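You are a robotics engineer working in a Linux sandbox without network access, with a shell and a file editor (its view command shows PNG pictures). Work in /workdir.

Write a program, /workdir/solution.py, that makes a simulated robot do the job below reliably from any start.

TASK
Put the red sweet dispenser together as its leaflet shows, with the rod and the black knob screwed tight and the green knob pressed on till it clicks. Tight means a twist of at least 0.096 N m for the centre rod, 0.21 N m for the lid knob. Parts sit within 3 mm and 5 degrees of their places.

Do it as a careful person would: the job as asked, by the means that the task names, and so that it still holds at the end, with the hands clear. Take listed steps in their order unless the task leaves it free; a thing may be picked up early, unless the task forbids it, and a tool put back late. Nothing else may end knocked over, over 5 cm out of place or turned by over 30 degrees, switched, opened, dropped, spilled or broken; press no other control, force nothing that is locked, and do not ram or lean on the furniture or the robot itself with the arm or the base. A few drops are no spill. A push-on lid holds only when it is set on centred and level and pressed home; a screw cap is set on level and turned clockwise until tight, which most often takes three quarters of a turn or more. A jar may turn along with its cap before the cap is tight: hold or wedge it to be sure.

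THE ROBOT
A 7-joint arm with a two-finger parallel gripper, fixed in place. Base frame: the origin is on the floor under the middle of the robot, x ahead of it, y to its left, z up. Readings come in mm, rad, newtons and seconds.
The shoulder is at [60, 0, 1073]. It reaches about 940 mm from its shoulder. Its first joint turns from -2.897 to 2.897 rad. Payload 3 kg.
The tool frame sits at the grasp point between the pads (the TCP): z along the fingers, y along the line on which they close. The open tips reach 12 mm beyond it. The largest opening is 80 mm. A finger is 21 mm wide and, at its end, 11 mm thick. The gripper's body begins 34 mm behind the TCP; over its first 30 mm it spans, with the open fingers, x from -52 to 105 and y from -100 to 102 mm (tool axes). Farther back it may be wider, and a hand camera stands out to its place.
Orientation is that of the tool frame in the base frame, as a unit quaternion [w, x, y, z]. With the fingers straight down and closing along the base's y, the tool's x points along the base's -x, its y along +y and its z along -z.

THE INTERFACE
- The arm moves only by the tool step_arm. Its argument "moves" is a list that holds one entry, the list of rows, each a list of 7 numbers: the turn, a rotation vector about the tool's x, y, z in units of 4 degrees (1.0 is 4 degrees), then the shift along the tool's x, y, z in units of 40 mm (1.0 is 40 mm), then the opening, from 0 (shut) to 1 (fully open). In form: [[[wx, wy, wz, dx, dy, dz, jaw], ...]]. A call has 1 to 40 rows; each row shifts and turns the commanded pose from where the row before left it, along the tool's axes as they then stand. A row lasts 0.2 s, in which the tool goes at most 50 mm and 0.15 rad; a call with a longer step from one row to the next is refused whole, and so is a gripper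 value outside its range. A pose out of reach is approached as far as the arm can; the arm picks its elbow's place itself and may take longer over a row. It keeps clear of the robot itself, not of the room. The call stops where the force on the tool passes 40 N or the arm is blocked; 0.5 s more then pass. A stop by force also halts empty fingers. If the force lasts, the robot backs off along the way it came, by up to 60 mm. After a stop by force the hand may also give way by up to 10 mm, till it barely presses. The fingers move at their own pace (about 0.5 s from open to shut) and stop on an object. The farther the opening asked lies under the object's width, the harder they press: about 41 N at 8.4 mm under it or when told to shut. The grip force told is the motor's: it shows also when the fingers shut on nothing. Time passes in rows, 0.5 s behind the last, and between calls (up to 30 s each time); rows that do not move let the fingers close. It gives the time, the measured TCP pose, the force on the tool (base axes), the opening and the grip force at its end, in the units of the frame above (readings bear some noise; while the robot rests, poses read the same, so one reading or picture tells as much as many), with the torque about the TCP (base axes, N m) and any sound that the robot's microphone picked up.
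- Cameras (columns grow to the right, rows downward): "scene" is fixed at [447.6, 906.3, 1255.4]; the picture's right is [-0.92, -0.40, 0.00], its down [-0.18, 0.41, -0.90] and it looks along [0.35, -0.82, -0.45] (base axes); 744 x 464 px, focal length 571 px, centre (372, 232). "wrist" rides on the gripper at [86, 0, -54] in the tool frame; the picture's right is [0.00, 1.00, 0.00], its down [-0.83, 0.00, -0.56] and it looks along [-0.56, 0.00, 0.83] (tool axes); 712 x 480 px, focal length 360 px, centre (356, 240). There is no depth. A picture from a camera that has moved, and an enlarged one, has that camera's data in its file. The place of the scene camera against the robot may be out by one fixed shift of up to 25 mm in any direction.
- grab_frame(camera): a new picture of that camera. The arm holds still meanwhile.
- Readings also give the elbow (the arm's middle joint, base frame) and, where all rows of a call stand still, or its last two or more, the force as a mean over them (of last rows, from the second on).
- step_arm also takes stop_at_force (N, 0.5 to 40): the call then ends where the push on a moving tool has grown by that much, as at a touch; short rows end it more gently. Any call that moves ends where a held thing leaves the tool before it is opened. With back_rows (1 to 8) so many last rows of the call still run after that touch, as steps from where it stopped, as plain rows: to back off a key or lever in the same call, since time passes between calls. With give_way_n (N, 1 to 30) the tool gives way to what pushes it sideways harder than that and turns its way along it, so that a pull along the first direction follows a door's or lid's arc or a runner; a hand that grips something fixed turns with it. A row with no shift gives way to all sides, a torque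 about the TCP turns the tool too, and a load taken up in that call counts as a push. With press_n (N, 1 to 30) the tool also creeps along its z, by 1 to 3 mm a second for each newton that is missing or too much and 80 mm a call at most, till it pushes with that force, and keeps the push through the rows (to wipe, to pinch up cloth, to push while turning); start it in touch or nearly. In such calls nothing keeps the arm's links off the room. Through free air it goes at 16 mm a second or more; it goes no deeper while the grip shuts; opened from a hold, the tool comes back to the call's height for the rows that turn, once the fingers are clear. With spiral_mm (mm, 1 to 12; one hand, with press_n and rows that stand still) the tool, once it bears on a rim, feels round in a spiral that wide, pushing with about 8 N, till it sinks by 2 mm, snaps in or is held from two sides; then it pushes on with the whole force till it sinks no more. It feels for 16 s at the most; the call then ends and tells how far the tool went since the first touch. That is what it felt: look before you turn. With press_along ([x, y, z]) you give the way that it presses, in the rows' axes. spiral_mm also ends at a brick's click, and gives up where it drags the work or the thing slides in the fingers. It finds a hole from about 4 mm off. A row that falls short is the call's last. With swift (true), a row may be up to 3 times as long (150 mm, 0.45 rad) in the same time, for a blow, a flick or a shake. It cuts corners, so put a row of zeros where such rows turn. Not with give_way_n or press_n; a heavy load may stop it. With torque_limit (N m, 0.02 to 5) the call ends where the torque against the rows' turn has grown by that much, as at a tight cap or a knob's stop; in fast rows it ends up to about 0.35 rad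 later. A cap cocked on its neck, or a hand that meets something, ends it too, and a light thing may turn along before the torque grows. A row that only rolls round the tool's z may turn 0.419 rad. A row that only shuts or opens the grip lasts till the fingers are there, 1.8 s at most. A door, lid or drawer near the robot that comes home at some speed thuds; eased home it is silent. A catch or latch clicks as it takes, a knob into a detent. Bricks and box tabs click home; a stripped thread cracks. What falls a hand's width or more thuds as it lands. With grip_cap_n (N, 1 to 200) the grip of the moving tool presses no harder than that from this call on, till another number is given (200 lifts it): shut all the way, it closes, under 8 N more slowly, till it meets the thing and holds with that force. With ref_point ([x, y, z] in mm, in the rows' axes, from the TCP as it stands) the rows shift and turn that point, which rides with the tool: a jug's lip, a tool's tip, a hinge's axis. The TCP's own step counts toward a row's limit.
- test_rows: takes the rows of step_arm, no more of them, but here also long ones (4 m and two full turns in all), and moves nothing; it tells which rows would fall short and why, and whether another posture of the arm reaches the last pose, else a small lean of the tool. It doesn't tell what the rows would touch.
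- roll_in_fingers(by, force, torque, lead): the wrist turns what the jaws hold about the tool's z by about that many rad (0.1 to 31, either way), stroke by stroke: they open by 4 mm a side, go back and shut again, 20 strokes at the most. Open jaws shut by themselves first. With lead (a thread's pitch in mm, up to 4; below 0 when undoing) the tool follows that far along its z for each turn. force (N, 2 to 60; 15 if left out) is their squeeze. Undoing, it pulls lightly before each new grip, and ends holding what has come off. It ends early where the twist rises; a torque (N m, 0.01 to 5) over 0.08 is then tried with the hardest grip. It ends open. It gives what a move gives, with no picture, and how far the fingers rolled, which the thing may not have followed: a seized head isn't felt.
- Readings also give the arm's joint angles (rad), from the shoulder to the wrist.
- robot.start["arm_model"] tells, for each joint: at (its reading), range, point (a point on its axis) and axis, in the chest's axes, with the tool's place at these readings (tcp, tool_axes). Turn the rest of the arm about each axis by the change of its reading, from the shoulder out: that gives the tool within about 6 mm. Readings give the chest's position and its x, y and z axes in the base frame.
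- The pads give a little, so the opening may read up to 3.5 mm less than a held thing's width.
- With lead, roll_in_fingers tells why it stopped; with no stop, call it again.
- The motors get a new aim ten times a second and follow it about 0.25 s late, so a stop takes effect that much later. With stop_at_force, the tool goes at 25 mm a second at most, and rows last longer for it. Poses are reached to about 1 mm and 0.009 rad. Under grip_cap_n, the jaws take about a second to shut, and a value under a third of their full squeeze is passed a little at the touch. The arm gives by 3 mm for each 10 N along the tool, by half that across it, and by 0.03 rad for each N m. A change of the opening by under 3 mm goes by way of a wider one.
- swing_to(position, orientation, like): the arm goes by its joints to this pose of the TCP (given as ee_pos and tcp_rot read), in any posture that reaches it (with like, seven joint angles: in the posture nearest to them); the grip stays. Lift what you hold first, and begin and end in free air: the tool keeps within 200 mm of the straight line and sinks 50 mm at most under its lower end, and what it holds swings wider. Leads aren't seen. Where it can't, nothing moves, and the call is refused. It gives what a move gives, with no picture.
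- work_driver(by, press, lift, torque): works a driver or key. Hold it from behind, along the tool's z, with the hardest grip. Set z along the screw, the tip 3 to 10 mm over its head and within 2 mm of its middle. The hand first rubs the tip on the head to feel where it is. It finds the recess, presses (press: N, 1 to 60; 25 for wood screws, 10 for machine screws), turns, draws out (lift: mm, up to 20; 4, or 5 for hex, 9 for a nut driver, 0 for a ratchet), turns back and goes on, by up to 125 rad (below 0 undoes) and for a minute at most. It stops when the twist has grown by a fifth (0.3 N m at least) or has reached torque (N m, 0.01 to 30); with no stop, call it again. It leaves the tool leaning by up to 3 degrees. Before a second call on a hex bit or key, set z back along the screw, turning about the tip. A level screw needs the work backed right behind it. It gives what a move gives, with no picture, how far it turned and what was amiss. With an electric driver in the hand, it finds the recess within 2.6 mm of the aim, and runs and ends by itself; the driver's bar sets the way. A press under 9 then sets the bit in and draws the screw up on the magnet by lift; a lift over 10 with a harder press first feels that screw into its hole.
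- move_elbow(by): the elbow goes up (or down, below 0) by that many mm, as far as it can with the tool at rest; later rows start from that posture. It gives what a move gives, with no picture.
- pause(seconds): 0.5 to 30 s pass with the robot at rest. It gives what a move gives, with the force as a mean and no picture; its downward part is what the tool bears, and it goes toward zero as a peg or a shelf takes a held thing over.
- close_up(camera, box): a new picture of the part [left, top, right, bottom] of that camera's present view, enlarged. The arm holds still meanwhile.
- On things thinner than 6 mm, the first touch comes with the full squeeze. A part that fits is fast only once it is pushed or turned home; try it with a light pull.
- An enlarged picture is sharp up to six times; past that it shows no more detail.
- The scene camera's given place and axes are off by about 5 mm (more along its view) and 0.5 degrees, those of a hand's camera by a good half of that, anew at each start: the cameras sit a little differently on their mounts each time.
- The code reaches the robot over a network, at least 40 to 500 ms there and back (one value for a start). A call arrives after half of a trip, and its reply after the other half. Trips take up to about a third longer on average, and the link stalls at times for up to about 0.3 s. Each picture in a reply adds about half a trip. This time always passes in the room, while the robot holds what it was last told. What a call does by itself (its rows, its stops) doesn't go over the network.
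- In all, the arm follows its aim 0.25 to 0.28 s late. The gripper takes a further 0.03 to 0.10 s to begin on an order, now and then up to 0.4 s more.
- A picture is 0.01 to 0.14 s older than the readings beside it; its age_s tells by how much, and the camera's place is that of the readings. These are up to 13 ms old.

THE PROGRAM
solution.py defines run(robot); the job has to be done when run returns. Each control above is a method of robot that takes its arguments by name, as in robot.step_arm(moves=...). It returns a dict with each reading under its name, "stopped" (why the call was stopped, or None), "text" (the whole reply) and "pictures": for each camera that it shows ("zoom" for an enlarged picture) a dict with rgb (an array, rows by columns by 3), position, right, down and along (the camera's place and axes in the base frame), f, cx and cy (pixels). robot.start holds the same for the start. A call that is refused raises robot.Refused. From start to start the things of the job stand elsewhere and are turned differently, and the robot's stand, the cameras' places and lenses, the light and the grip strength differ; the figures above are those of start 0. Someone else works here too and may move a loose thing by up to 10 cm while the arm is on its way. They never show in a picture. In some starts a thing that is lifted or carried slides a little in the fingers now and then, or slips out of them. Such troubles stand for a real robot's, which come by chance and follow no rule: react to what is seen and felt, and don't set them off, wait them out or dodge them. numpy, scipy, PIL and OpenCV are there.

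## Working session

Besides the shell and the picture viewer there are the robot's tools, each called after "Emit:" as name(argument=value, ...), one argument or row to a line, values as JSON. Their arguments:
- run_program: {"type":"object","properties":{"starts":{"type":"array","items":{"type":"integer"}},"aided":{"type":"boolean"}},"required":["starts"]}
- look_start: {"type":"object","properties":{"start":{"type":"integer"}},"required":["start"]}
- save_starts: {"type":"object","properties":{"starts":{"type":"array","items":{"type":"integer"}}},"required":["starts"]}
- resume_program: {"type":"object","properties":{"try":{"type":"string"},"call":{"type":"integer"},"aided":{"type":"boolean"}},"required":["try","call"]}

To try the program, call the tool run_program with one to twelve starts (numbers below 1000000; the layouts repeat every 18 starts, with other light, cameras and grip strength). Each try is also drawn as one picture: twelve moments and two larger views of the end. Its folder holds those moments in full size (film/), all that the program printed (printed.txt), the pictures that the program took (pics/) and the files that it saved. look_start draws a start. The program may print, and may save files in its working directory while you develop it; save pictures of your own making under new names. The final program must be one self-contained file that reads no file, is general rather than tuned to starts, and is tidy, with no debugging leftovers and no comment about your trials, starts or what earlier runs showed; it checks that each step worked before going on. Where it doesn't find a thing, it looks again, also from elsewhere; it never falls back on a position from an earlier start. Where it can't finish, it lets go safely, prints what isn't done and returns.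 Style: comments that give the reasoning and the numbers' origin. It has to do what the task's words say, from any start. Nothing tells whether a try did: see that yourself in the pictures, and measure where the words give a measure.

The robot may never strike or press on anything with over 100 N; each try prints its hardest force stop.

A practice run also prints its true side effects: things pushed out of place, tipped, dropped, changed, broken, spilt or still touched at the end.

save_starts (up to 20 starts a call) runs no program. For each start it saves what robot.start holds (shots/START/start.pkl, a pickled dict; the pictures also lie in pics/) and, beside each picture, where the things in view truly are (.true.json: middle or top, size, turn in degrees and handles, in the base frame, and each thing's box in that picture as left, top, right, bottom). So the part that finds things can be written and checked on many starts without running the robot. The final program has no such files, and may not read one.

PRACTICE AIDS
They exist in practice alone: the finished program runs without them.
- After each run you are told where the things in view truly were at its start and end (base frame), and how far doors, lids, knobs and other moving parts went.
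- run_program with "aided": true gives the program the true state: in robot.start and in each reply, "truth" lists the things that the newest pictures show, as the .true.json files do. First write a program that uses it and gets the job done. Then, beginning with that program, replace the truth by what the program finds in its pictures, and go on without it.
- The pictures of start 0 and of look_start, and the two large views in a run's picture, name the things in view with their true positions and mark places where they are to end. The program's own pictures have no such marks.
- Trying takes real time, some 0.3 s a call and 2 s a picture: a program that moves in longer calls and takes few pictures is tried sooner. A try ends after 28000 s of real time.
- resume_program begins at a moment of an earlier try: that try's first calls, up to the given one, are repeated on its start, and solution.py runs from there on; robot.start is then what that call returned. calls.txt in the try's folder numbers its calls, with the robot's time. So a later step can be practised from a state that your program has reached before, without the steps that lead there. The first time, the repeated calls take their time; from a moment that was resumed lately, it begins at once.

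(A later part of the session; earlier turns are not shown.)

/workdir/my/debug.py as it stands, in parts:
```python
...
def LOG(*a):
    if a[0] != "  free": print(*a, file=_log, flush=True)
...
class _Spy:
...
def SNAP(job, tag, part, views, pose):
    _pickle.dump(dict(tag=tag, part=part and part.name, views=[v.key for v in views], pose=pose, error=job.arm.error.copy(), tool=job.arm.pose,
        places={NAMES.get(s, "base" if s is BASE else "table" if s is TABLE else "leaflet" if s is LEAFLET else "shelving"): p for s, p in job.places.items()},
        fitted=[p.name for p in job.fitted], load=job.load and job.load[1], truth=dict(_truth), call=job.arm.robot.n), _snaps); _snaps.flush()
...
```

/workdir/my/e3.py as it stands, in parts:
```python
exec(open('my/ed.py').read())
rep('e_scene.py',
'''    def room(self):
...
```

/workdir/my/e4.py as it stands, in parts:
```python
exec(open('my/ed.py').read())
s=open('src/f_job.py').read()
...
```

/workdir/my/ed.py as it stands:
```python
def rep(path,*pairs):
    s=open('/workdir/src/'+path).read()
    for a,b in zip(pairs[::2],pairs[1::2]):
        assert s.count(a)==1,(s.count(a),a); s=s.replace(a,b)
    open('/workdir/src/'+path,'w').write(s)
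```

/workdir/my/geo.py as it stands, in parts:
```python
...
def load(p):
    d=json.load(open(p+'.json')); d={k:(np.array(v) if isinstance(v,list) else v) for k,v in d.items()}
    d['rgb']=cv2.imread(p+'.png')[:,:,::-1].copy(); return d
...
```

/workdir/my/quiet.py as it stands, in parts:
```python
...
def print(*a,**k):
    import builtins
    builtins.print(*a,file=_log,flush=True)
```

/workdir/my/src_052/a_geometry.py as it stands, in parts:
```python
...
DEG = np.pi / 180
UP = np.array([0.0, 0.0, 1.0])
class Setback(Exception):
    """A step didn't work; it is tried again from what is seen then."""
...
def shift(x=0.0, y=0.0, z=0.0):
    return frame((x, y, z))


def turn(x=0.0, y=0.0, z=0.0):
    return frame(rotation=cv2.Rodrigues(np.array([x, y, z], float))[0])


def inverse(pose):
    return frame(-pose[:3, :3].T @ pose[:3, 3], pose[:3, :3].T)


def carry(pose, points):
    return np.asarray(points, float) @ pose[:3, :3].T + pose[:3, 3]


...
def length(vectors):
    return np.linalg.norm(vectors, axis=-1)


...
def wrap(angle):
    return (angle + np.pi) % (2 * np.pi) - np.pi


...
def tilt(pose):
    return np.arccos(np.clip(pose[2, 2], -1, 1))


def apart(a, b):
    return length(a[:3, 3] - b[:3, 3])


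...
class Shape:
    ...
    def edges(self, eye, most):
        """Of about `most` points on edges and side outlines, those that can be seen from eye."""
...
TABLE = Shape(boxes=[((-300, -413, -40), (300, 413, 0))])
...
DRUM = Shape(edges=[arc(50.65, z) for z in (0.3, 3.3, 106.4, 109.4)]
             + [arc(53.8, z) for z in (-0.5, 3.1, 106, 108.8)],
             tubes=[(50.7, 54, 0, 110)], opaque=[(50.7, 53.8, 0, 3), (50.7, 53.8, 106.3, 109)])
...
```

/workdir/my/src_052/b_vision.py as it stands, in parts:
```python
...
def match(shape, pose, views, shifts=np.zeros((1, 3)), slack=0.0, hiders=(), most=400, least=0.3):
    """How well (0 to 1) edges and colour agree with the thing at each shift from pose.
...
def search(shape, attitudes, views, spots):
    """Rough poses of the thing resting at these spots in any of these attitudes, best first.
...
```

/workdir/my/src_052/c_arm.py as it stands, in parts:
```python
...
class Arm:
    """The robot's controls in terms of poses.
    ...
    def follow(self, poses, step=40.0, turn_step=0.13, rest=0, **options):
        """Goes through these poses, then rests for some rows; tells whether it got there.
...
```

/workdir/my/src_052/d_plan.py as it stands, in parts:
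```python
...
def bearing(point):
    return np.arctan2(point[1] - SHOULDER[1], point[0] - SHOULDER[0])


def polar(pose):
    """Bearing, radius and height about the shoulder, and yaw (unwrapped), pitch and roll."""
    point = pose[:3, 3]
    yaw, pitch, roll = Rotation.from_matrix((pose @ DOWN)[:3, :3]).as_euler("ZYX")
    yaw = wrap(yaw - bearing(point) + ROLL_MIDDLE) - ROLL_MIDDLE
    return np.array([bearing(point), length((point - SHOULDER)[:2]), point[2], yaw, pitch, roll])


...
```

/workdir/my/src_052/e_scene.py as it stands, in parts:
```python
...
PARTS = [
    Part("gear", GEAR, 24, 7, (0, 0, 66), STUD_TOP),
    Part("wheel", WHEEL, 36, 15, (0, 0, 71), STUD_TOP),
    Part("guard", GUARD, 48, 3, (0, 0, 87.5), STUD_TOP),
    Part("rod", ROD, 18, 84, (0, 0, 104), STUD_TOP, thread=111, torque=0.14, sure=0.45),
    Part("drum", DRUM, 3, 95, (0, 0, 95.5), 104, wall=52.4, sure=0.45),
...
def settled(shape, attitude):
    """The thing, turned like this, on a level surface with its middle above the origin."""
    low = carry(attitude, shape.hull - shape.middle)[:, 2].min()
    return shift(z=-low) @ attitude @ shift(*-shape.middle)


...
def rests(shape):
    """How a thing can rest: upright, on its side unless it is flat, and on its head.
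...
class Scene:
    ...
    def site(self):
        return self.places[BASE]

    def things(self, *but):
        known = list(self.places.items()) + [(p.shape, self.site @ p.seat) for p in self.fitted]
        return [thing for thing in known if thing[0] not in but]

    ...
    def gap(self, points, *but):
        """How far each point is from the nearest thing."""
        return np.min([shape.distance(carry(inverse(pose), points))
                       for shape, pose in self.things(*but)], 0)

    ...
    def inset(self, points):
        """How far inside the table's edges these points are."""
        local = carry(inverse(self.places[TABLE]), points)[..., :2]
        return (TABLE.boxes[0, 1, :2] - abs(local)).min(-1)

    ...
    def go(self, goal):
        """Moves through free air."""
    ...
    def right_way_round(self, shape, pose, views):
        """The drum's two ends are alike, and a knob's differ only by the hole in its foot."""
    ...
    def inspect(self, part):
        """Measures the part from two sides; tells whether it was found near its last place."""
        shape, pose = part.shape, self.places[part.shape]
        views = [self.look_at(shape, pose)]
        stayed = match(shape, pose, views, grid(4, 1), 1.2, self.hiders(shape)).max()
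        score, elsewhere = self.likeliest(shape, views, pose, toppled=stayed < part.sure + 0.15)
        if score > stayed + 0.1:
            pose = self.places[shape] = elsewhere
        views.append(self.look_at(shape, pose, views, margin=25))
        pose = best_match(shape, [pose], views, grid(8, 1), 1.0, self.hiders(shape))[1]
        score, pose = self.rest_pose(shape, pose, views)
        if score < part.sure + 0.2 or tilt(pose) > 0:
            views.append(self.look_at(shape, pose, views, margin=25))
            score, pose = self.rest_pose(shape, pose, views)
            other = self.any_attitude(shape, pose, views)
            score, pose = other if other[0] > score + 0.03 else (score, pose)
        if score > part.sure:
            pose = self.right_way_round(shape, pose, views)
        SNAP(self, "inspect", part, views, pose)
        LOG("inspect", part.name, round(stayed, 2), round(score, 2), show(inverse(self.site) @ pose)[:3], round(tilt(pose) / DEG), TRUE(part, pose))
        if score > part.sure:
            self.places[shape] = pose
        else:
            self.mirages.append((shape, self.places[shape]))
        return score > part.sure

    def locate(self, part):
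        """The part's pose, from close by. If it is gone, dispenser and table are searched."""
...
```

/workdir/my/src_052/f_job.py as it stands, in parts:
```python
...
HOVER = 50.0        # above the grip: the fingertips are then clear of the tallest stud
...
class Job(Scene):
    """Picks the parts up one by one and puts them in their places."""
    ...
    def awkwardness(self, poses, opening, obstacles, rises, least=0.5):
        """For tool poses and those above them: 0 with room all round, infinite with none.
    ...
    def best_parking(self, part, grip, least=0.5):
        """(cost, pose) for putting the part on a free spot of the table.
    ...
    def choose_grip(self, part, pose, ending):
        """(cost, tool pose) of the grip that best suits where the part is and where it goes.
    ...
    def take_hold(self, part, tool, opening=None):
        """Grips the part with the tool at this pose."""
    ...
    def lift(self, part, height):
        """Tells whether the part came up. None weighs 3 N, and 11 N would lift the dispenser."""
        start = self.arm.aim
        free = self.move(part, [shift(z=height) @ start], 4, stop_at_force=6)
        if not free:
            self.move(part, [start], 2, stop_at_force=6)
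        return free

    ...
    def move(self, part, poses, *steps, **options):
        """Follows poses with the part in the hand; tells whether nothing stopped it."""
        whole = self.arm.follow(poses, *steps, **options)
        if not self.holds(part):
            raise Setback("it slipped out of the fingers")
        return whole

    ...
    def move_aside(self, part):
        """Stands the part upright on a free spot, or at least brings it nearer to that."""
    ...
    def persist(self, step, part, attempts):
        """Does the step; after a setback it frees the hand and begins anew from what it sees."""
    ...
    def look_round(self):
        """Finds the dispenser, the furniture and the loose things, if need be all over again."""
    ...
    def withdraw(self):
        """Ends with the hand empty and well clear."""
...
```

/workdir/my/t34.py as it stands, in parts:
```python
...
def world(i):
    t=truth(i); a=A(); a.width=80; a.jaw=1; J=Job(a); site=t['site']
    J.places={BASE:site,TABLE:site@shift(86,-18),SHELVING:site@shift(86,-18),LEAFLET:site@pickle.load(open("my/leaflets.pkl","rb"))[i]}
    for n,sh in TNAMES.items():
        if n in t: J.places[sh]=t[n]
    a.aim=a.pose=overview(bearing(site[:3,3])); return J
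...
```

```bash
cd /workdir; python3 - <<'E'
import glob,re,collections,numpy as np
S=collections.defaultdict(list)
for f in sorted(glob.glob('runs/0[3-5]*/log.txt')):
    for l in open(f):
        m=re.match(r'inspect ([a-z ]+?) ([\d.]+) ([\d.]+) \[(.*?)\] (\d+) true\[(.*?)\]',l)
        if m:
            e=np.linalg.norm([float(x) for x in m[6].split()])
            S[m[1],e<6].append((float(m[3]),int(m[5]),f[5:17]))
for k in sorted(S):
    v=sorted(S[k]); print(k,len(v), [x for x in (v[:5] if k[1] else v[-5:])])
E
cat my/dev.py | head -80; sed -n 1,60p my/t34.py
```

```text
('black knob', np.False_) 16 [(0.34, 90, '043_start124'), (0.37, 90, '043_start124'), (0.38, 90, '043_start124'), (0.42, 90, '032_start104'), (0.46, 90, '032_start95/')]
('black knob', np.True_) 81 [(0.71, 90, '030_start58/'), (0.78, 90, '030_start58/'), (0.8, 90, '030_start63/'), (0.83, 90, '030_start63/'), (0.86, 84, '032_start105')]
('cup', np.False_) 30 [(0.46, 0, '030_start58/'), (0.46, 104, '030_start58/'), (0.46, 180, '030_start58/'), (0.51, 180, '030_start58/'), (0.54, 180, '030_start58/')]
('cup', np.True_) 51 [(0.48, 151, '030_start58/'), (0.5, 77, '030_start58/'), (0.58, 88, '030_start57/'), (0.61, 88, '030_start55/'), (0.63, 88, '030_start55/')]
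('drum', np.False_) 19 [(0.52, 0, '053_start148'), (0.54, 0, '053_start148'), (0.55, 0, '053_start148'), (0.56, 0, '053_start148'), (0.73, 0, '032_start95/')]
('drum', np.True_) 45 [(0.69, 0, '032_start93/'), (0.71, 14, '032_start94/'), (0.75, 0, '031_start72/'), (0.76, 0, '032_start93/'), (0.77, 0, '031_start75/')]
('gear', np.False_) 26 [(0.72, 167, '032_start92/'), (0.74, 153, '032_start98/'), (0.77, 154, '032_start98/'), (0.78, 155, '032_start98/'), (0.81, 152, '032_start98/')]
('gear', np.True_) 82 [(0.68, 121, '032_start99/'), (0.71, 121, '032_start99/'), (0.72, 121, '032_start99/'), (0.72, 123, '032_start99/'), (0.72, 133, '032_start99/')]
('green knob', np.False_) 12 [(0.0, 0, '032_start95/'), (0.0, 0, '047_start136'), (0.0, 0, '047_start136'), (0.0, 0, '047_start136'), (0.0, 4, '047_start136')]
('green knob', np.True_) 76 [(0.71, 90, '032_start95/'), (0.8, 90, '034_start91/'), (0.81, 80, '032_start95/'), (0.83, 90, '032_start91/'), (0.85, 90, '032_start104')]
('guard', np.False_) 6 [(0.0, 0, '032_start94/'), (0.0, 0, '032_start94/'), (0.0, 0, '032_start95/'), (0.0, 180, '032_start95/'), (0.01, 0, '032_start93/')]
('guard', np.True_) 53 [(0.94, 0, '031_start73/'), (0.94, 0, '031_start75/'), (0.94, 0, '031_start80/'), (0.94, 0, '032_start104'), (0.94, 0, '032_start93/')]
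('lid', np.False_) 12 [(0.95, 152, '032_start94/'), (0.95, 153, '032_start94/'), (0.95, 153, '032_start94/'), (0.95, 153, '032_start94/'), (0.95, 153, '032_start94/')]
('lid', np.True_) 46 [(0.92, 0, '032_start107'), (0.92, 0, '032_start91/'), (0.93, 0, '032_start104'), (0.93, 0, '032_start90/'), (0.93, 0, '032_start95/')]
('rod', np.False_) 12 [(0.35, 60, '032_start91/'), (0.39, 31, '051_start138'), (0.4, 90, '030_start55/'), (0.49, 15, '051_start138'), (0.66, 91, '032_start91/')]
('rod', np.True_) 147 [(0.57, 90, '032_start102'), (0.6, 90, '032_start102'), (0.61, 90, '032_start102'), (0.61, 90, '051_start145'), (0.63, 90, '051_start145')]
('wheel', np.False_) 10 [(0.18, 135, '032_start93/'), (0.2, 180, '032_start94/'), (0.25, 163, '032_start107'), (0.26, 149, '032_start107'), (0.31, 176, '032_start93/')]
('wheel', np.True_) 55 [(0.93, 0, '031_start78/'), (0.93, 0, '043_start125'), (0.94, 0, '031_start79/'), (0.94, 0, '031_start80/'), (0.94, 0, '032_start102')]
import glob,sys,os,json
for _f in sorted(glob.glob('/workdir/src/*.py')): exec(compile(open(_f).read(),_f,'exec'))
np.set_printoptions(precision=2,suppress=True,linewidth=170)
def load(p):
    p=p[:-4] if p.endswith('.png') else p
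    d=json.load(open(p+'.json')); d={k:(np.array(v) if isinstance(v,list) else v) for k,v in d.items()}
    d['rgb']=cv2.imread(p+'.png')[:,:,::-1].copy(); return d
def overlay(view,things,k=1,hiders=(),mask=True):
    im=cv2.resize(view.image[:,:,::-1],None,fx=k,fy=k,interpolation=cv2.INTER_CUBIC).clip(0,255)
    im=(255*(im/255)**.65).astype(np.uint8)
    if mask:
        cs,_=cv2.findContours(cv2.resize(view.free,None,fx=k,fy=k,interpolation=cv2.INTER_NEAREST),cv2.RETR_LIST,cv2.CHAIN_APPROX_NONE); cv2.drawContours(im,cs,-1,(255,0,255),1)
    for sh,T in things:
        p,n=visible_edges(sh,T,view,hiders,200)
        for q in view.project(carry(T,p)):
            if abs(q).max()<3000: cv2.circle(im,(int(((q[0]+.5)*k-.5)*16),int(((q[1]+.5)*k-.5)*16)),13,(255,255,0),-1,cv2.LINE_AA,4)
    return im
def montage(ims,cols,out='/workdir/my/t1.png',w=620):
    ims=[cv2.resize(i,(w,int(w*480/712)),interpolation=cv2.INTER_AREA) for i in ims]
    while len(ims)%cols: ims.append(ims[0]*0)
    cv2.imwrite(out,np.vstack([np.hstack(ims[i:i+cols]) for i in range(0,len(ims),cols)]))
def show(T): return np.r_[T[:3,3],rotvec(T)/DEG]
def resid(shape_edges,base_shape,T,views,w=0.8,hiders=()):
    """per-curve radial / vertical correction"""
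    for e in shape_edges:
        sh=Shape(edges=[e],tubes=base_shape.tubes,boxes=base_shape.boxes,opaque=base_shape.opaque); A=[];b=[];W=[];N=0
        for v in views:
            p,t=sh.edges(carry(inverse(T),v.eye),9999)
            if not len(p): continue
            s=v.shows(carry(T,p))
            for o,oT in hiders: s&=~o.hides(carry(inverse(oT)@T,p),carry(inverse(oT),v.eye))
            p,t=p[s],t[s]
            if len(p)<3: continue
            n=v.normals(carry(T,p),t@T[:3,:3].T); at=v.project(carry(T,p)); sc=v.scale(T[:3,3])
            m,wt=nearest_edges(v,at,n,max(1.5,w*sc)); out=np.cross(t,UP)
            A.append(np.array([((v.project(carry(T,p+d))-at)*n).sum(1) for d in (out,UP,np.array([1,0,0]),np.array([0,1,0]))]).T/sc); b.append(m/sc); W.append(wt); N+=len(p)
        if not A: continue
        A,b,W=np.vstack(A),np.concatenate(b),np.concatenate(W); x=np.zeros(4)
        for i in range(10):
            ww=W/(1+((b-A@x)/.2)**2)**2; x=np.linalg.solve((A.T*ww)@A+.3*np.eye(4),(A.T*ww)@b)
        print('  curve',e[0][0],'dr,dz,dx,dy',x,'mad %.2f'%np.median(abs(b-A@x)),'w %.2f'%W.mean(),N)
_B={0:(694,81,-90),2:(363,477,-45),9:(544,81,-90),14:(644,31,-90)}
_P={0:(838,-143,-83),1:(699,-182,-77),2:(620,339,-46),3:(437,-602,-134),4:(742,157,-48),5:(551,454,-53),6:(605,397,-42),7:(634,397,-44),8:(552,294,-45),9:(633,-155,-90),10:(633,351,-54),11:(610,377,-20),12:(591,423,-41),13:(620,357,-55),14:(738,-230,-85),15:(503,419,-59),16:(537,500,-45),17:(317,-466,-125)}
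def truth(i):
    t={}
    for f in glob.glob(f'/workdir/shots/{i}/pics/*.true.json'):
        for x in json.load(open(f))['things']: t[x['name']]=x
    b=_B.get(i) or (*t['dispenser base']['centre'][:2],t['dispenser base']['yaw'])
    out={'site':shift(b[0],b[1],740)@turn(z=(b[2]+90)*DEG)@shift(39.5,23.5),'peg board':shift(*_P[i][:2],740)@turn(z=_P[i][2]*DEG)}
    for n,x in t.items():
        if n not in('dispenser base','peg board'):
            T=shift(*x['centre'][:2],x['foot_top_z'][0])@turn(z=(x['yaw']+90)*DEG)
            out[n]=T@shift(12) if n=='guard plate' else T
    return out
def stage1(i,err):
    d='/workdir/runs/%s_start%d/'%('010' if i<9 else '011',i)
    F=sorted(glob.glob(d+'pics/*_wrist.png'))[1:]
    return [View(load(f),err,80) for f in F]
def resid2(curves,solid,items,w=0.8,dof=(1,1,0,0)):
    """items: (pose, view, hiders); per-curve correction over all of them"""
    for e in curves:
        sh=Shape(edges=[e],tubes=solid.tubes,boxes=solid.boxes,opaque=solid.opaque); A=[];b=[];W=[]
        for T,v,hiders in items:
            p,t=sh.edges(carry(inverse(T),v.eye),9999)
            if not len(p): continue
            s=v.shows(carry(T,p))
            for o,oT in hiders: s&=~o.hides(carry(inverse(oT)@T,p),carry(inverse(oT),v.eye))
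            p,t=p[s],t[s]
            if len(p)<3: continue
            n=v.normals(carry(T,p),t@T[:3,:3].T); at=v.project(carry(T,p)); sc=v.scale(T[:3,3])
            m,wt=nearest_edges(v,at,n,max(1.5,w*sc)); out=np.cross(t,UP)
            A.append(np.array([((v.project(carry(T,p+d))-at)*n).sum(1) for d in (out,UP,np.array([1,0,0]),np.array([0,1,0]))]).T/sc*dof); b.append(m/sc); W.append(wt)
        if not A: continue
        A,b,W=np.vstack(A),np.concatenate(b),np.concatenate(W); x=np.zeros(4)
        for i in range(10):
            ww=W/(1+((b-A@x)/.25)**2)**2; x=np.linalg.solve((A.T*ww)@A+.3*np.eye(4),(A.T*ww)@b)
        print('  curve',e[0][0],'dr,dz,dx,dy',x,'mad %.2f'%np.median(abs(b-A@x)),'w %.2f'%W.mean(),len(W))
LOG=print
NAMES = {p.shape: p.name for p in PARTS} | {BOARD: "board"}
TNAMES={'drive gear':GEAR,'portion wheel':WHEEL,'guard plate':GUARD,'dispenser drum':DRUM,'dispenser lid':LID,'catch cup':CUP,'centre rod':ROD,'lid knob':BLACK_KNOB,'turning knob':GREEN_KNOB,'peg board':BOARD}
exec(open('my/dev.py').read())
import time
LOG=lambda *a: None
class A: pass
def world(i):
    t=truth(i); a=A(); a.width=80; a.jaw=1; J=Job(a); site=t['site']
    J.places={BASE:site,TABLE:site@shift(86,-18),SHELVING:site@shift(86,-18),LEAFLET:site@pickle.load(open("my/leaflets.pkl","rb"))[i]}
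    for n,sh in TNAMES.items():
        if n in t: J.places[sh]=t[n]
    a.aim=a.pose=overview(bearing(site[:3,3])); return J
if __name__=='__main__':
  for i in map(int,sys.argv[1].split(',')):
    J=world(i); out=[]; t0=time.time()
    for k,p in enumerate(PARTS):
        if p.shape is ROD: out.append('shut:%s'%[q.name for q in PARTS[k+1:] if J.shut_in(q)])
        if p.shape in J.places:
            pose=J.places[p.shape]; c,tool=J.choose_grip(p,pose,J.best_seating)
            if tool is None:
                c,tool=J.choose_grip(p,pose,J.best_parking); out.append('%s PARK %.1f'%(p.name[:3],c))
            else:
                g=inverse(pose)@tool; c2,seat,st=J.best_seating(p,g)
                w=route(J.arm.aim,raised(tool,HOVER),hand_points(80),J.things())
                J.load=(p.shape,inverse(g)); del J.places[p.shape]; J.arm.width=p.width; J.arm.jaw=0
                hv=shift(*(-6 if p.shape is CUP else 0)*J.site[:3,0]+(p.entry-p.seat[2,3]+10)*UP)@seat@g
                w2=route(shift(z=40)@tool,hv,J.bulk(),J.things()); J.load=None; J.arm.width=80; J.arm.jaw=1; J.arm.aim=raised(seat@g,HOVER)
                out.append('%s %.1f/%d%s%s%s'%(p.name[:3],c,round(polar(tool)[4]/DEG),' y%d r%.0f'%(polar(hv)[3]/DEG,clearance([seat@g],hand_points(p.width+8)[:len(HAND)],J.things())[0]) if k>6 else '',' NOWAY1'*(w is None),' NOWAY2'*(w2 is None)))
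            J.places.pop(p.shape,None)
        else: out.append(p.name[:3]+' ?')
        J.fitted.append(p)
    print(i,'; '.join(out),round(time.time()-t0))
```

```bash
cd /workdir; python3 - <<'E'
import glob,re,collections,numpy as np
LL=[];SE=[];IH=[];IN=[]
for f in sorted(glob.glob('runs/0[2-5]*/log.txt')):
    cur=None
    for l in open(f):
        m=re.match(r'(?:inspect|grip) ([a-z]+)',l)
        if m: cur=m[1]
        if cur!='drum': continue
        def err():
            m=re.search(r'true\[(.*?)\]',l)
            return np.linalg.norm([float(x) for x in m[1].split()]) if m else -1
        if l.startswith('last look ') and 'hidden' not in l and err()<6: LL.append((float(l.split()[2]),f[5:17]))
        if l.startswith('seated drum') and err()<6: SE.append((float(l.split()[2]),f[5:17]))
        if l.startswith('inspect drum') and err()<6:
            try: IN.append((float(l.split()[3]),f[5:17]))
            except: pass
        m=re.match(r'  in hand \[(.*?)\]',l)
        if m: IH.append((max(float(x) for x in m[1].split()),f[5:17]))
for n,v in (('last',LL),('seated',SE),('hand',IH),('inspect',IN)): print(n,len(v),sorted(v)[:8],np.median([x[0] for x in v]))
E
grep -n "inspect drum" runs/032_start95/log.txt | cut -c1-160; grep -n "drum" runs/032_start94/log.txt | cut -c1-160 | head -20
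```

```text
last 55 [(0.59, '032_start93/'), (0.62, '032_start94/'), (0.72, '031_start72/'), (0.74, '024_start25/'), (0.75, '031_start82/'), (0.76, '024_start21/'), (0.76, '031_start79/'), (0.76, '032_start104')] 0.8
seated 44 [(0.81, '031_start82/'), (0.82, '024_start28/'), (0.82, '024_start31/'), (0.83, '031_start79/'), (0.85, '024_start20/'), (0.85, '024_start25/'), (0.86, '031_start83/'), (0.86, '043_start127')] 0.89
hand 136 [(0.55, '032_start95/'), (0.61, '024_start25/'), (0.61, '024_start28/'), (0.61, '032_start93/'), (0.62, '024_start28/'), (0.63, '024_start25/'), (0.65, '032_start93/'), (0.69, '032_start93/')] 0.78
inspect 57 [(0.69, '032_start93/'), (0.71, '032_start94/'), (0.75, '031_start72/'), (0.76, '024_start25/'), (0.76, '032_start93/'), (0.77, '031_start75/'), (0.77, '032_start104'), (0.78, '024_start20/')] 0.81
167:inspect drum 0.77 0.78 [ 31.33 311.88   0.  ] 0 true[-0.4 -0.2  0.1]
179:inspect drum 0.73 0.73 [ -8.76   5.37 102.22] 0 true[ 6.7  0.6 -2.1] tilt 11
14:  likeliest drum [(0.83, [105.0, 304.0, 0.0], 0), (0.83, [105.0, 304.0, 0.0], 0), (0.76, [103.0, 306.0, 0.0], 0)]
174:  likeliest drum [(0.78, [105.0, 304.0, 0.0], 0), (0.78, [105.0, 304.0, 0.0], 0), (0.64, [104.0, 307.0, 0.0], 0)]
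175:inspect drum 0.78 0.81 [104.53 303.93   0.  ] 0 true[-1.2  0.5 -0.1]
176:grip drum best_seating 0.52 [ 64.1  615.48 848.06  -4.1   -0.     0.  ]
182:DROPPED drum [-15.25  19.13 126.57] -> [-12.  22. 159.] 0 1036.3
183:SETBACK drum practice drop 27.3 [ -5.83  70.42 233.79] 1036.3
184:  likeliest drum [(0.33, [-113.0, 91.0, 0.0], 0), (0.3, [94.0, 152.0, 0.0], 0), (0.26, [-83.0, 93.0, 0.0], 0)]
185:inspect drum 0.72 0.0 [-12.96  21.2    0.  ] 0 true[ 22.8  -4.5 100.9] tilt 11
186:  likeliest drum [(0.32, [-108.0, 91.0, 0.0], 0), (0.3, [111.0, 77.0, 0.0], 0), (0.25, [93.0, 132.0, 0.0], 0)]
188:inspect drum 0.61 0.0 [-9.05 13.67  0.  ] 0 true[ 14.7  -2.  100.9] tilt 11
190:  likeliest drum [(0.12, [11.0, 172.0, 0.0], 0), (0.09, [-76.0, 90.0, 0.0], 0)]
191:inspect drum 0.65 0.71 [ -9.16  10.19 102.41] 14 true[-1.4  0.8  0.3] tilt 11
192:grip drum best_parking 0.34 [ 32.45 539.72 950.68 -16.95  13.84   4.07]
197:SETBACK drum it slipped out of the fingers 0.0 [ 39.4   35.93 248.38] 1145.8
198:  likeliest drum [(0.41, [70.0, 107.0, 0.0], 0), (0.39, [67.0, 113.0, 0.0], 0), (0.11, [-25.0, 146.0, 0.0], 0)]
199:inspect drum 0.95 0.92 [-0.76  0.02 96.13] 0 true[-0.8  0.8 -0.2]
200:grip drum best_seating 1.11 [ 33.5  509.21 944.17   1.53  -0.07  -0.01]
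219:seated drum 0.87 [-0.54 -0.13  0.03 -0.05  0.09 -0.  ] true[-1.1  0.6  0.4] 1213.8
```

```bash
cd /workdir; cat > my/t80.py <<'E'
exec(open('my/t34.py').read().split("if __name__")[0])
import pickle
rng=np.random.default_rng(int(sys.argv[1])); P={p.name:p for p in PARTS}; part=P['drum']
for n in range(int(sys.argv[2])):
    i=rng.integers(18); J=world(i)
    for p in PARTS[:4]: J.places.pop(p.shape,None); J.fitted.append(p)
    J.places.pop(DRUM,None)
    while True:
        pose=J.site@shift(rng.uniform(-170,200),rng.uniform(80,370))@turn(z=rng.uniform(0,6.3))@rests(DRUM)[1]
        if J.gap(carry(pose,DRUM.hull)+UP,TABLE).min()>0 and J.inset(carry(pose,DRUM.middle))>10: break
    J.places[DRUM]=pose; t0=time.time()
    c,tool=J.choose_grip(part,pose,J.best_parking)
    out=''
    if tool is not None:
        c2,stand=J.best_parking(part,inverse(pose)@tool); out='lean %d -> tilt %d'%(polar(tool)[4]/DEG,tilt(stand)/DEG)
    print(i,carry(inverse(J.site)@pose,DRUM.middle).round(),'axis vs radial %d'%(wrap(np.arctan2(pose[1,2],pose[0,2])-bearing(pose[:3,3]))/DEG),'cost %.1f'%c,out,round(time.time()-t0),flush=True)
E
export OMP_NUM_THREADS=1 OPENBLAS_NUM_THREADS=1; (timeout 200 python3 my/t80.py 1 10 > /tmp/a1 2>&1 &) ; timeout 200 python3 my/t80.py 2 10; sleep 3; cat /tmp/a1
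```

```text
15 [-60. 316.  54.] axis vs radial -17 cost 2.6 lean -4 -> tilt 0 2
4 [ 52. 291.  54.] axis vs radial 58 cost 0.4 lean 79 -> tilt 0 1
15 [-68. 271.  54.] axis vs radial 157 cost 1.7 lean -28 -> tilt 0 1
0 [-114.  205.   54.] axis vs radial -149 cost 1.8 lean -25 -> tilt 0 1
17 [ 64. 361.  54.] axis vs radial -155 cost 1.6 lean -21 -> tilt 0 1
7 [-25. 134.  54.] axis vs radial 104 cost 0.5 lean 72 -> tilt 0 1
10 [160. 305.  54.] axis vs radial 90 cost 2.1 lean 32 -> tilt 0 2
9 [-130.  110.   54.] axis vs radial 49 cost 0.5 lean 72 -> tilt 0 1
8 [ 82. 326.  54.] axis vs radial -162 cost 1.7 lean -29 -> tilt 0 1
15 [-20. 230.  54.] axis vs radial 172 cost 1.6 lean -34 -> tilt 0 1
8 [-55. 203.  54.] axis vs radial -98 cost 2.1 lean 24 -> tilt 0 2
9 [-120.  197.   54.] axis vs radial 40 cost 0.5 lean 72 -> tilt 0 1
9 [193. 359.  54.] axis vs radial -133 cost 1.8 lean -25 -> tilt 0 2
4 [ 61. 305.  54.] axis vs radial -156 cost 1.8 lean -15 -> tilt 0 2
13 [-155.  233.   54.] axis vs radial 131 cost 1.2 lean 33 -> tilt 0 1
16 [-147.  266.   54.] axis vs radial -105 cost 1.2 lean 54 -> tilt 0 1
3 [-74. 324.  54.] axis vs radial 149 cost 1.8 lean -28 -> tilt 0 2
10 [ 19. 298.  54.] axis vs radial 22 cost 2.4 lean -4 -> tilt 0 2
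9 [ 83. 308.  54.] axis vs radial 37 cost 2.1 lean -9 -> tilt 0 1
```

```bash
cd /workdir; python3 - <<'E'
exec(open('my/ed.py').read())
rep('e_scene.py','''        if score > part.sure:
            pose = self.right_way_round(shape, pose, views)
        SNAP(self, "inspect", part, views, pose)
''','''        # The dispenser's rim can pass for one end of the drum, which is half of its edges.
        by_rim = shape is DRUM and length((carry(pose, shape.middle) - self.site[:3, 3])[:2]) < 60
        found = score > part.sure + 0.17 * by_rim
        if found:
            pose = self.right_way_round(shape, pose, views)
        SNAP(self, "inspect", part, views, pose)
''','''        if score > part.sure:
            self.places[shape] = pose
        else:
            self.mirages.append((shape, self.places[shape]))
        return score > part.sure
''','''        if found:
            self.places[shape] = pose
        else:
            self.mirages.append((shape, self.places[shape]))
        return found
''')
E
cat > my/x_drum.py <<'E'

def _practice(robot):
    J = Job(Arm(robot)); arm = J.arm; J.look_round(); P = {p.name: p for p in PARTS}
    for p in PARTS[:4]: J.persist(J.put_in, p, 10)
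    rng = np.random.default_rng(int(abs(J.site[0, 3] * 100)))
    part = P["drum"]
    def up(part):
        pose = J.locate(part)
        LOG("STAGE at", carry(inverse(J.site) @ pose, DRUM.middle).round().tolist(), round(tilt(pose) / DEG))
        if tilt(pose) > 0.1:
            J.move_aside(part); raise Setback("was lying")
    def fall(part):
        pose = J.locate(part)
        cost, tool = J.choose_grip(part, pose, J.best_seating)
        if tool is None: J.move_aside(part); raise Setback("no grip")
        J.take_hold(part, tool); J.lift(part, 40)
        grip = inverse(J.load[1])
        for _ in range(2000):    # hold it slanted, so that it topples
            mid = np.array([rng.uniform(-120, 160), rng.uniform(130, 320), 0])
            stand = J.site @ shift(*mid + 4 * UP) @ turn(z=rng.uniform(0, 6.3)) @ settled(DRUM, turn(*rng.choice([-1, 1]) * 70 * DEG * grip[:3, 1]))
            cost = J.awkwardness([stand @ grip], 20, J.things(), (0, HOVER), 8)
            if np.isfinite(cost[0]) and J.gap(carry(stand, DRUM.hull), TABLE).min() > 15 and apart(stand, pose) > 130: break
        else: raise Setback("no drop place")
        J.go(shift(z=30) @ stand @ grip); J.move(part, [stand @ grip], 4, stop_at_force=4)
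        LOG("STAGE drop", mid); arm.grip(40); J.load = None
        arm.follow([arm.aim @ shift(z=-40)], 5, stop_at_force=8)
        arm.follow([shift(z=100) @ arm.aim], 10, stop_at_force=8); J.missed = []
        J.places[DRUM] = pose
    try:
        for _ in range(2):
            J.persist(fall, part, 4); J.persist(up, part, 6); LOG("STAGE done", arm.reply["time"])
        J.persist(J.put_in, part, 4)
    except Setback as e: print("FAILED", e)
    J.withdraw()
def run(robot):
    _practice(_Spy(robot))
E
diff my/src_052/e_scene.py src/e_scene.py; sh my/build.sh my/x_drum.py; python3 -c "import solution"; rm -f log.txt snaps.pkl
```

```text
523c523,526
<         if score > part.sure:
---
>         # The dispenser's rim can pass for one end of the drum, which is half of its edges.
>         by_rim = shape is DRUM and length((carry(pose, shape.middle) - self.site[:3, 3])[:2]) < 60
>         found = score > part.sure + 0.17 * by_rim
>         if found:
527c530
<         if score > part.sure:
---
>         if found:
531c534
<         return score > part.sure
---
>         return found
```

Emit:
run_program(
  starts=[149,152,153,154],
  aided=true,
)

```text
start 149: the program ran to its end; ended at 1051 s after 367 calls; force stops 0; side effects: none; picture: runs/054_start149/film.png
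truly, at the start (base frame, mm): drive gear middle [427.0, 326.0, 750.0], turned 57.0 degrees; portion wheel middle [35.0, 653.0, 753.0], turned 54.0 degrees; guard plate middle [142.0, 560.0, 747.0], turned -54.0 degrees; dispenser drum middle [139.0, 799.0, 795.0], turned 167.0 degrees; dispenser lid middle [256.0, 687.0, 752.0], turned -55.0 degrees; catch cup middle [545.0, 299.0, 757.0], turned -21.0 degrees; centre rod middle [585.0, 407.0, 816.0], turned -53.0 degrees; lid knob middle [516.0, 375.0, 750.0], turned -68.0 degrees; turning knob middle [544.0, 199.0, 752.0], turned -123.0 degrees; dispenser base middle [327.0, 513.0, 795.0], turned -45.0 degrees; peg board middle [551.0, 454.0, 754.0], turned -53.0 degrees
truly, at the end (base frame, mm): drive gear middle [338.0, 557.0, 816.0], turned 82.0 degrees; portion wheel middle [338.0, 558.0, 824.0], turned 22.0 degrees; guard plate middle [330.0, 549.0, 835.0], turned -44.0 degrees; dispenser drum middle [44.0, 615.0, 794.0], turned 60.0 degrees; dispenser lid middle [256.0, 686.0, 752.0], turned -54.0 degrees; catch cup middle [545.0, 299.0, 757.0], turned -21.0 degrees; centre rod middle [338.0, 557.0, 908.0], turned 69.0 degrees; lid knob middle [516.0, 375.0, 750.0], turned -68.0 degrees; turning knob middle [544.0, 199.0, 752.0], turned -123.0 degrees; dispenser base middle [327.0, 513.0, 795.0], turned -45.0 degrees
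Setback with the guard: it isn't where it was.
Setback with the drum: stopped in row 6: the force on the tool changed by as much as was asked; the commanded pose now lies on the row's line, as far along as the tool got.
Setback with the drum: stopped in row 6: the force on the tool changed by as much as was asked; the commanded pose now lies on the row's line, as far along as the tool got.
Setback with the drum: stopped in row 4: the force on the tool changed by as much as was asked; the commanded pose now lies on the row's line, as far along as the tool got.
Setback with the drum: it isn't where it was.
Setback with the drum: stopped in row 4: the force on the tool changed by as much as was asked; the commanded pose now lies on the row's line, as far along as the tool got.
Setback with the drum: it isn't where it was.
FAILED 6 setbacks with the drum

start 152: the program ran to its end; ended at 851 s after 313 calls; force stops 0; side effects: none; picture: runs/054_start152/film.png
truly, at the start (base frame, mm): drive gear middle [429.0, 242.0, 750.0], turned 55.0 degrees; portion wheel middle [114.0, 646.0, 753.0], turned 58.0 degrees; guard plate middle [198.0, 495.0, 747.0], turned 170.0 degrees; dispenser drum middle [260.0, 767.0, 795.0], turned -161.0 degrees; dispenser lid middle [306.0, 604.0, 752.0], turned -45.0 degrees; catch cup middle [489.0, 159.0, 757.0], turned -65.0 degrees; centre rod middle [593.0, 253.0, 816.0], turned -45.0 degrees; lid knob middle [620.0, 360.0, 750.0], turned 9.0 degrees; turning knob middle [701.0, 336.0, 752.0], turned 45.0 degrees; dispenser base middle [363.0, 407.0, 795.0], turned -45.0 degrees
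truly, at the end (base frame, mm): drive gear middle [373.0, 451.0, 816.0], turned 80.0 degrees; portion wheel middle [373.0, 451.0, 824.0], turned 23.0 degrees; guard plate middle [364.0, 443.0, 835.0], turned -45.0 degrees; dispenser drum middle [373.0, 451.0, 891.0], turned 12.0 degrees; dispenser lid middle [306.0, 604.0, 752.0], turned -45.0 degrees; catch cup middle [489.0, 159.0, 757.0], turned -65.0 degrees; centre rod middle [373.0, 451.0, 908.0], turned 72.0 degrees; lid knob middle [620.0, 360.0, 750.0], turned 9.0 degrees; turning knob middle [701.0, 336.0, 752.0], turned 45.0 degrees; dispenser base middle [363.0, 407.0, 795.0], turned -45.0 degrees; peg board middle [552.0, 294.0, 754.0], turned -45.0 degrees

start 153: the program ran to its end; ended at 918 s after 319 calls; force stops 0; side effects: none; picture: runs/054_start153/film.png
truly, at the start (base frame, mm): drive gear middle [535.0, -133.0, 750.0], turned 11.0 degrees; portion wheel middle [463.0, 399.0, 753.0], turned -38.0 degrees; guard plate middle [452.0, 246.0, 747.0], turned -82.0 degrees; dispenser drum middle [762.0, 428.0, 795.0], turned 81.0 degrees; dispenser lid middle [656.0, 283.0, 752.0], turned -93.0 degrees; catch cup middle [433.0, -96.0, 757.0], turned -123.0 degrees; centre rod middle [633.0, -213.0, 816.0], turned -90.0 degrees; lid knob middle [552.0, -231.0, 750.0], turned 24.0 degrees; turning knob middle [706.0, -166.0, 752.0], turned 64.0 degrees; peg board middle [633.0, -155.0, 754.0], turned -90.0 degrees; dispenser base middle [544.0, 81.0, 795.0], turned -90.0 degrees; dispenser leaflet middle [851.0, 94.0, 873.0], turned -89.0 degrees
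truly, at the end (base frame, mm): drive gear middle [583.0, 105.0, 816.0], turned 41.0 degrees; portion wheel middle [583.0, 105.0, 824.0], turned -66.0 degrees; guard plate middle [570.0, 105.0, 835.0], turned -90.0 degrees; dispenser drum middle [584.0, 104.0, 891.0], turned -50.0 degrees; dispenser lid middle [656.0, 283.0, 752.0], turned -93.0 degrees; catch cup middle [433.0, -96.0, 757.0], turned -123.0 degrees; centre rod middle [583.0, 105.0, 908.0], turned 37.0 degrees; lid knob middle [552.0, -231.0, 750.0], turned 24.0 degrees; turning knob middle [706.0, -166.0, 752.0], turned 64.0 degrees; dispenser base middle [544.0, 81.0, 795.0], turned -90.0 degrees; peg board middle [634.0, -154.0, 754.0], turned -90.0 degrees

start 154: the program ran to its end; ended at 857 s after 303 calls; force stops 0; side effects: none; picture: runs/054_start154/film.png
truly, at the start (base frame, mm): drive gear middle [491.0, 299.0, 750.0], turned -52.0 degrees; portion wheel middle [233.0, 724.0, 753.0], turned 160.0 degrees; guard plate middle [253.0, 540.0, 747.0], turned 40.0 degrees; dispenser drum middle [345.0, 834.0, 795.0], turned -37.0 degrees; dispenser lid middle [357.0, 644.0, 752.0], turned -45.0 degrees; catch cup middle [538.0, 194.0, 757.0], turned 55.0 degrees; centre rod middle [667.0, 304.0, 816.0], turned -54.0 degrees; lid knob middle [626.0, 169.0, 750.0], turned -139.0 degrees; turning knob middle [479.0, 148.0, 752.0], turned 113.0 degrees; peg board middle [633.0, 351.0, 754.0], turned -54.0 degrees
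truly, at the end (base frame, mm): drive gear middle [409.0, 487.0, 816.0], turned -50.0 degrees; portion wheel middle [409.0, 486.0, 824.0], turned 134.0 degrees; guard plate middle [400.0, 477.0, 835.0], turned -45.0 degrees; dispenser drum middle [272.0, 601.0, 794.0], turned -81.0 degrees; dispenser lid middle [380.0, 646.0, 752.0], turned -40.0 degrees; catch cup middle [538.0, 194.0, 757.0], turned 55.0 degrees; centre rod middle [409.0, 486.0, 908.0], turned 65.0 degrees; lid knob middle [626.0, 169.0, 750.0], turned -139.0 degrees; turning knob middle [479.0, 148.0, 752.0], turned 113.0 degrees; dispenser base middle [398.0, 442.0, 795.0], turned -45.0 degrees
Setback with the drum: the fingers didn't shut on it.
Setback with the drum: the fingers didn't shut on it.
Setback with the drum: the fingers met something.
Setback with the drum: the fingers didn't shut on it.
Setback with the drum: stopped in row 4: the force on the tool changed by as much as was asked; the commanded pose now lies on the row's line, as far along as the tool got.
Setback with the drum: stopped in row 7: the force on the tool changed by as much as was asked; the commanded pose now lies on the row's line, as far along as the tool got.
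FAILED 6 setbacks with the drum
```

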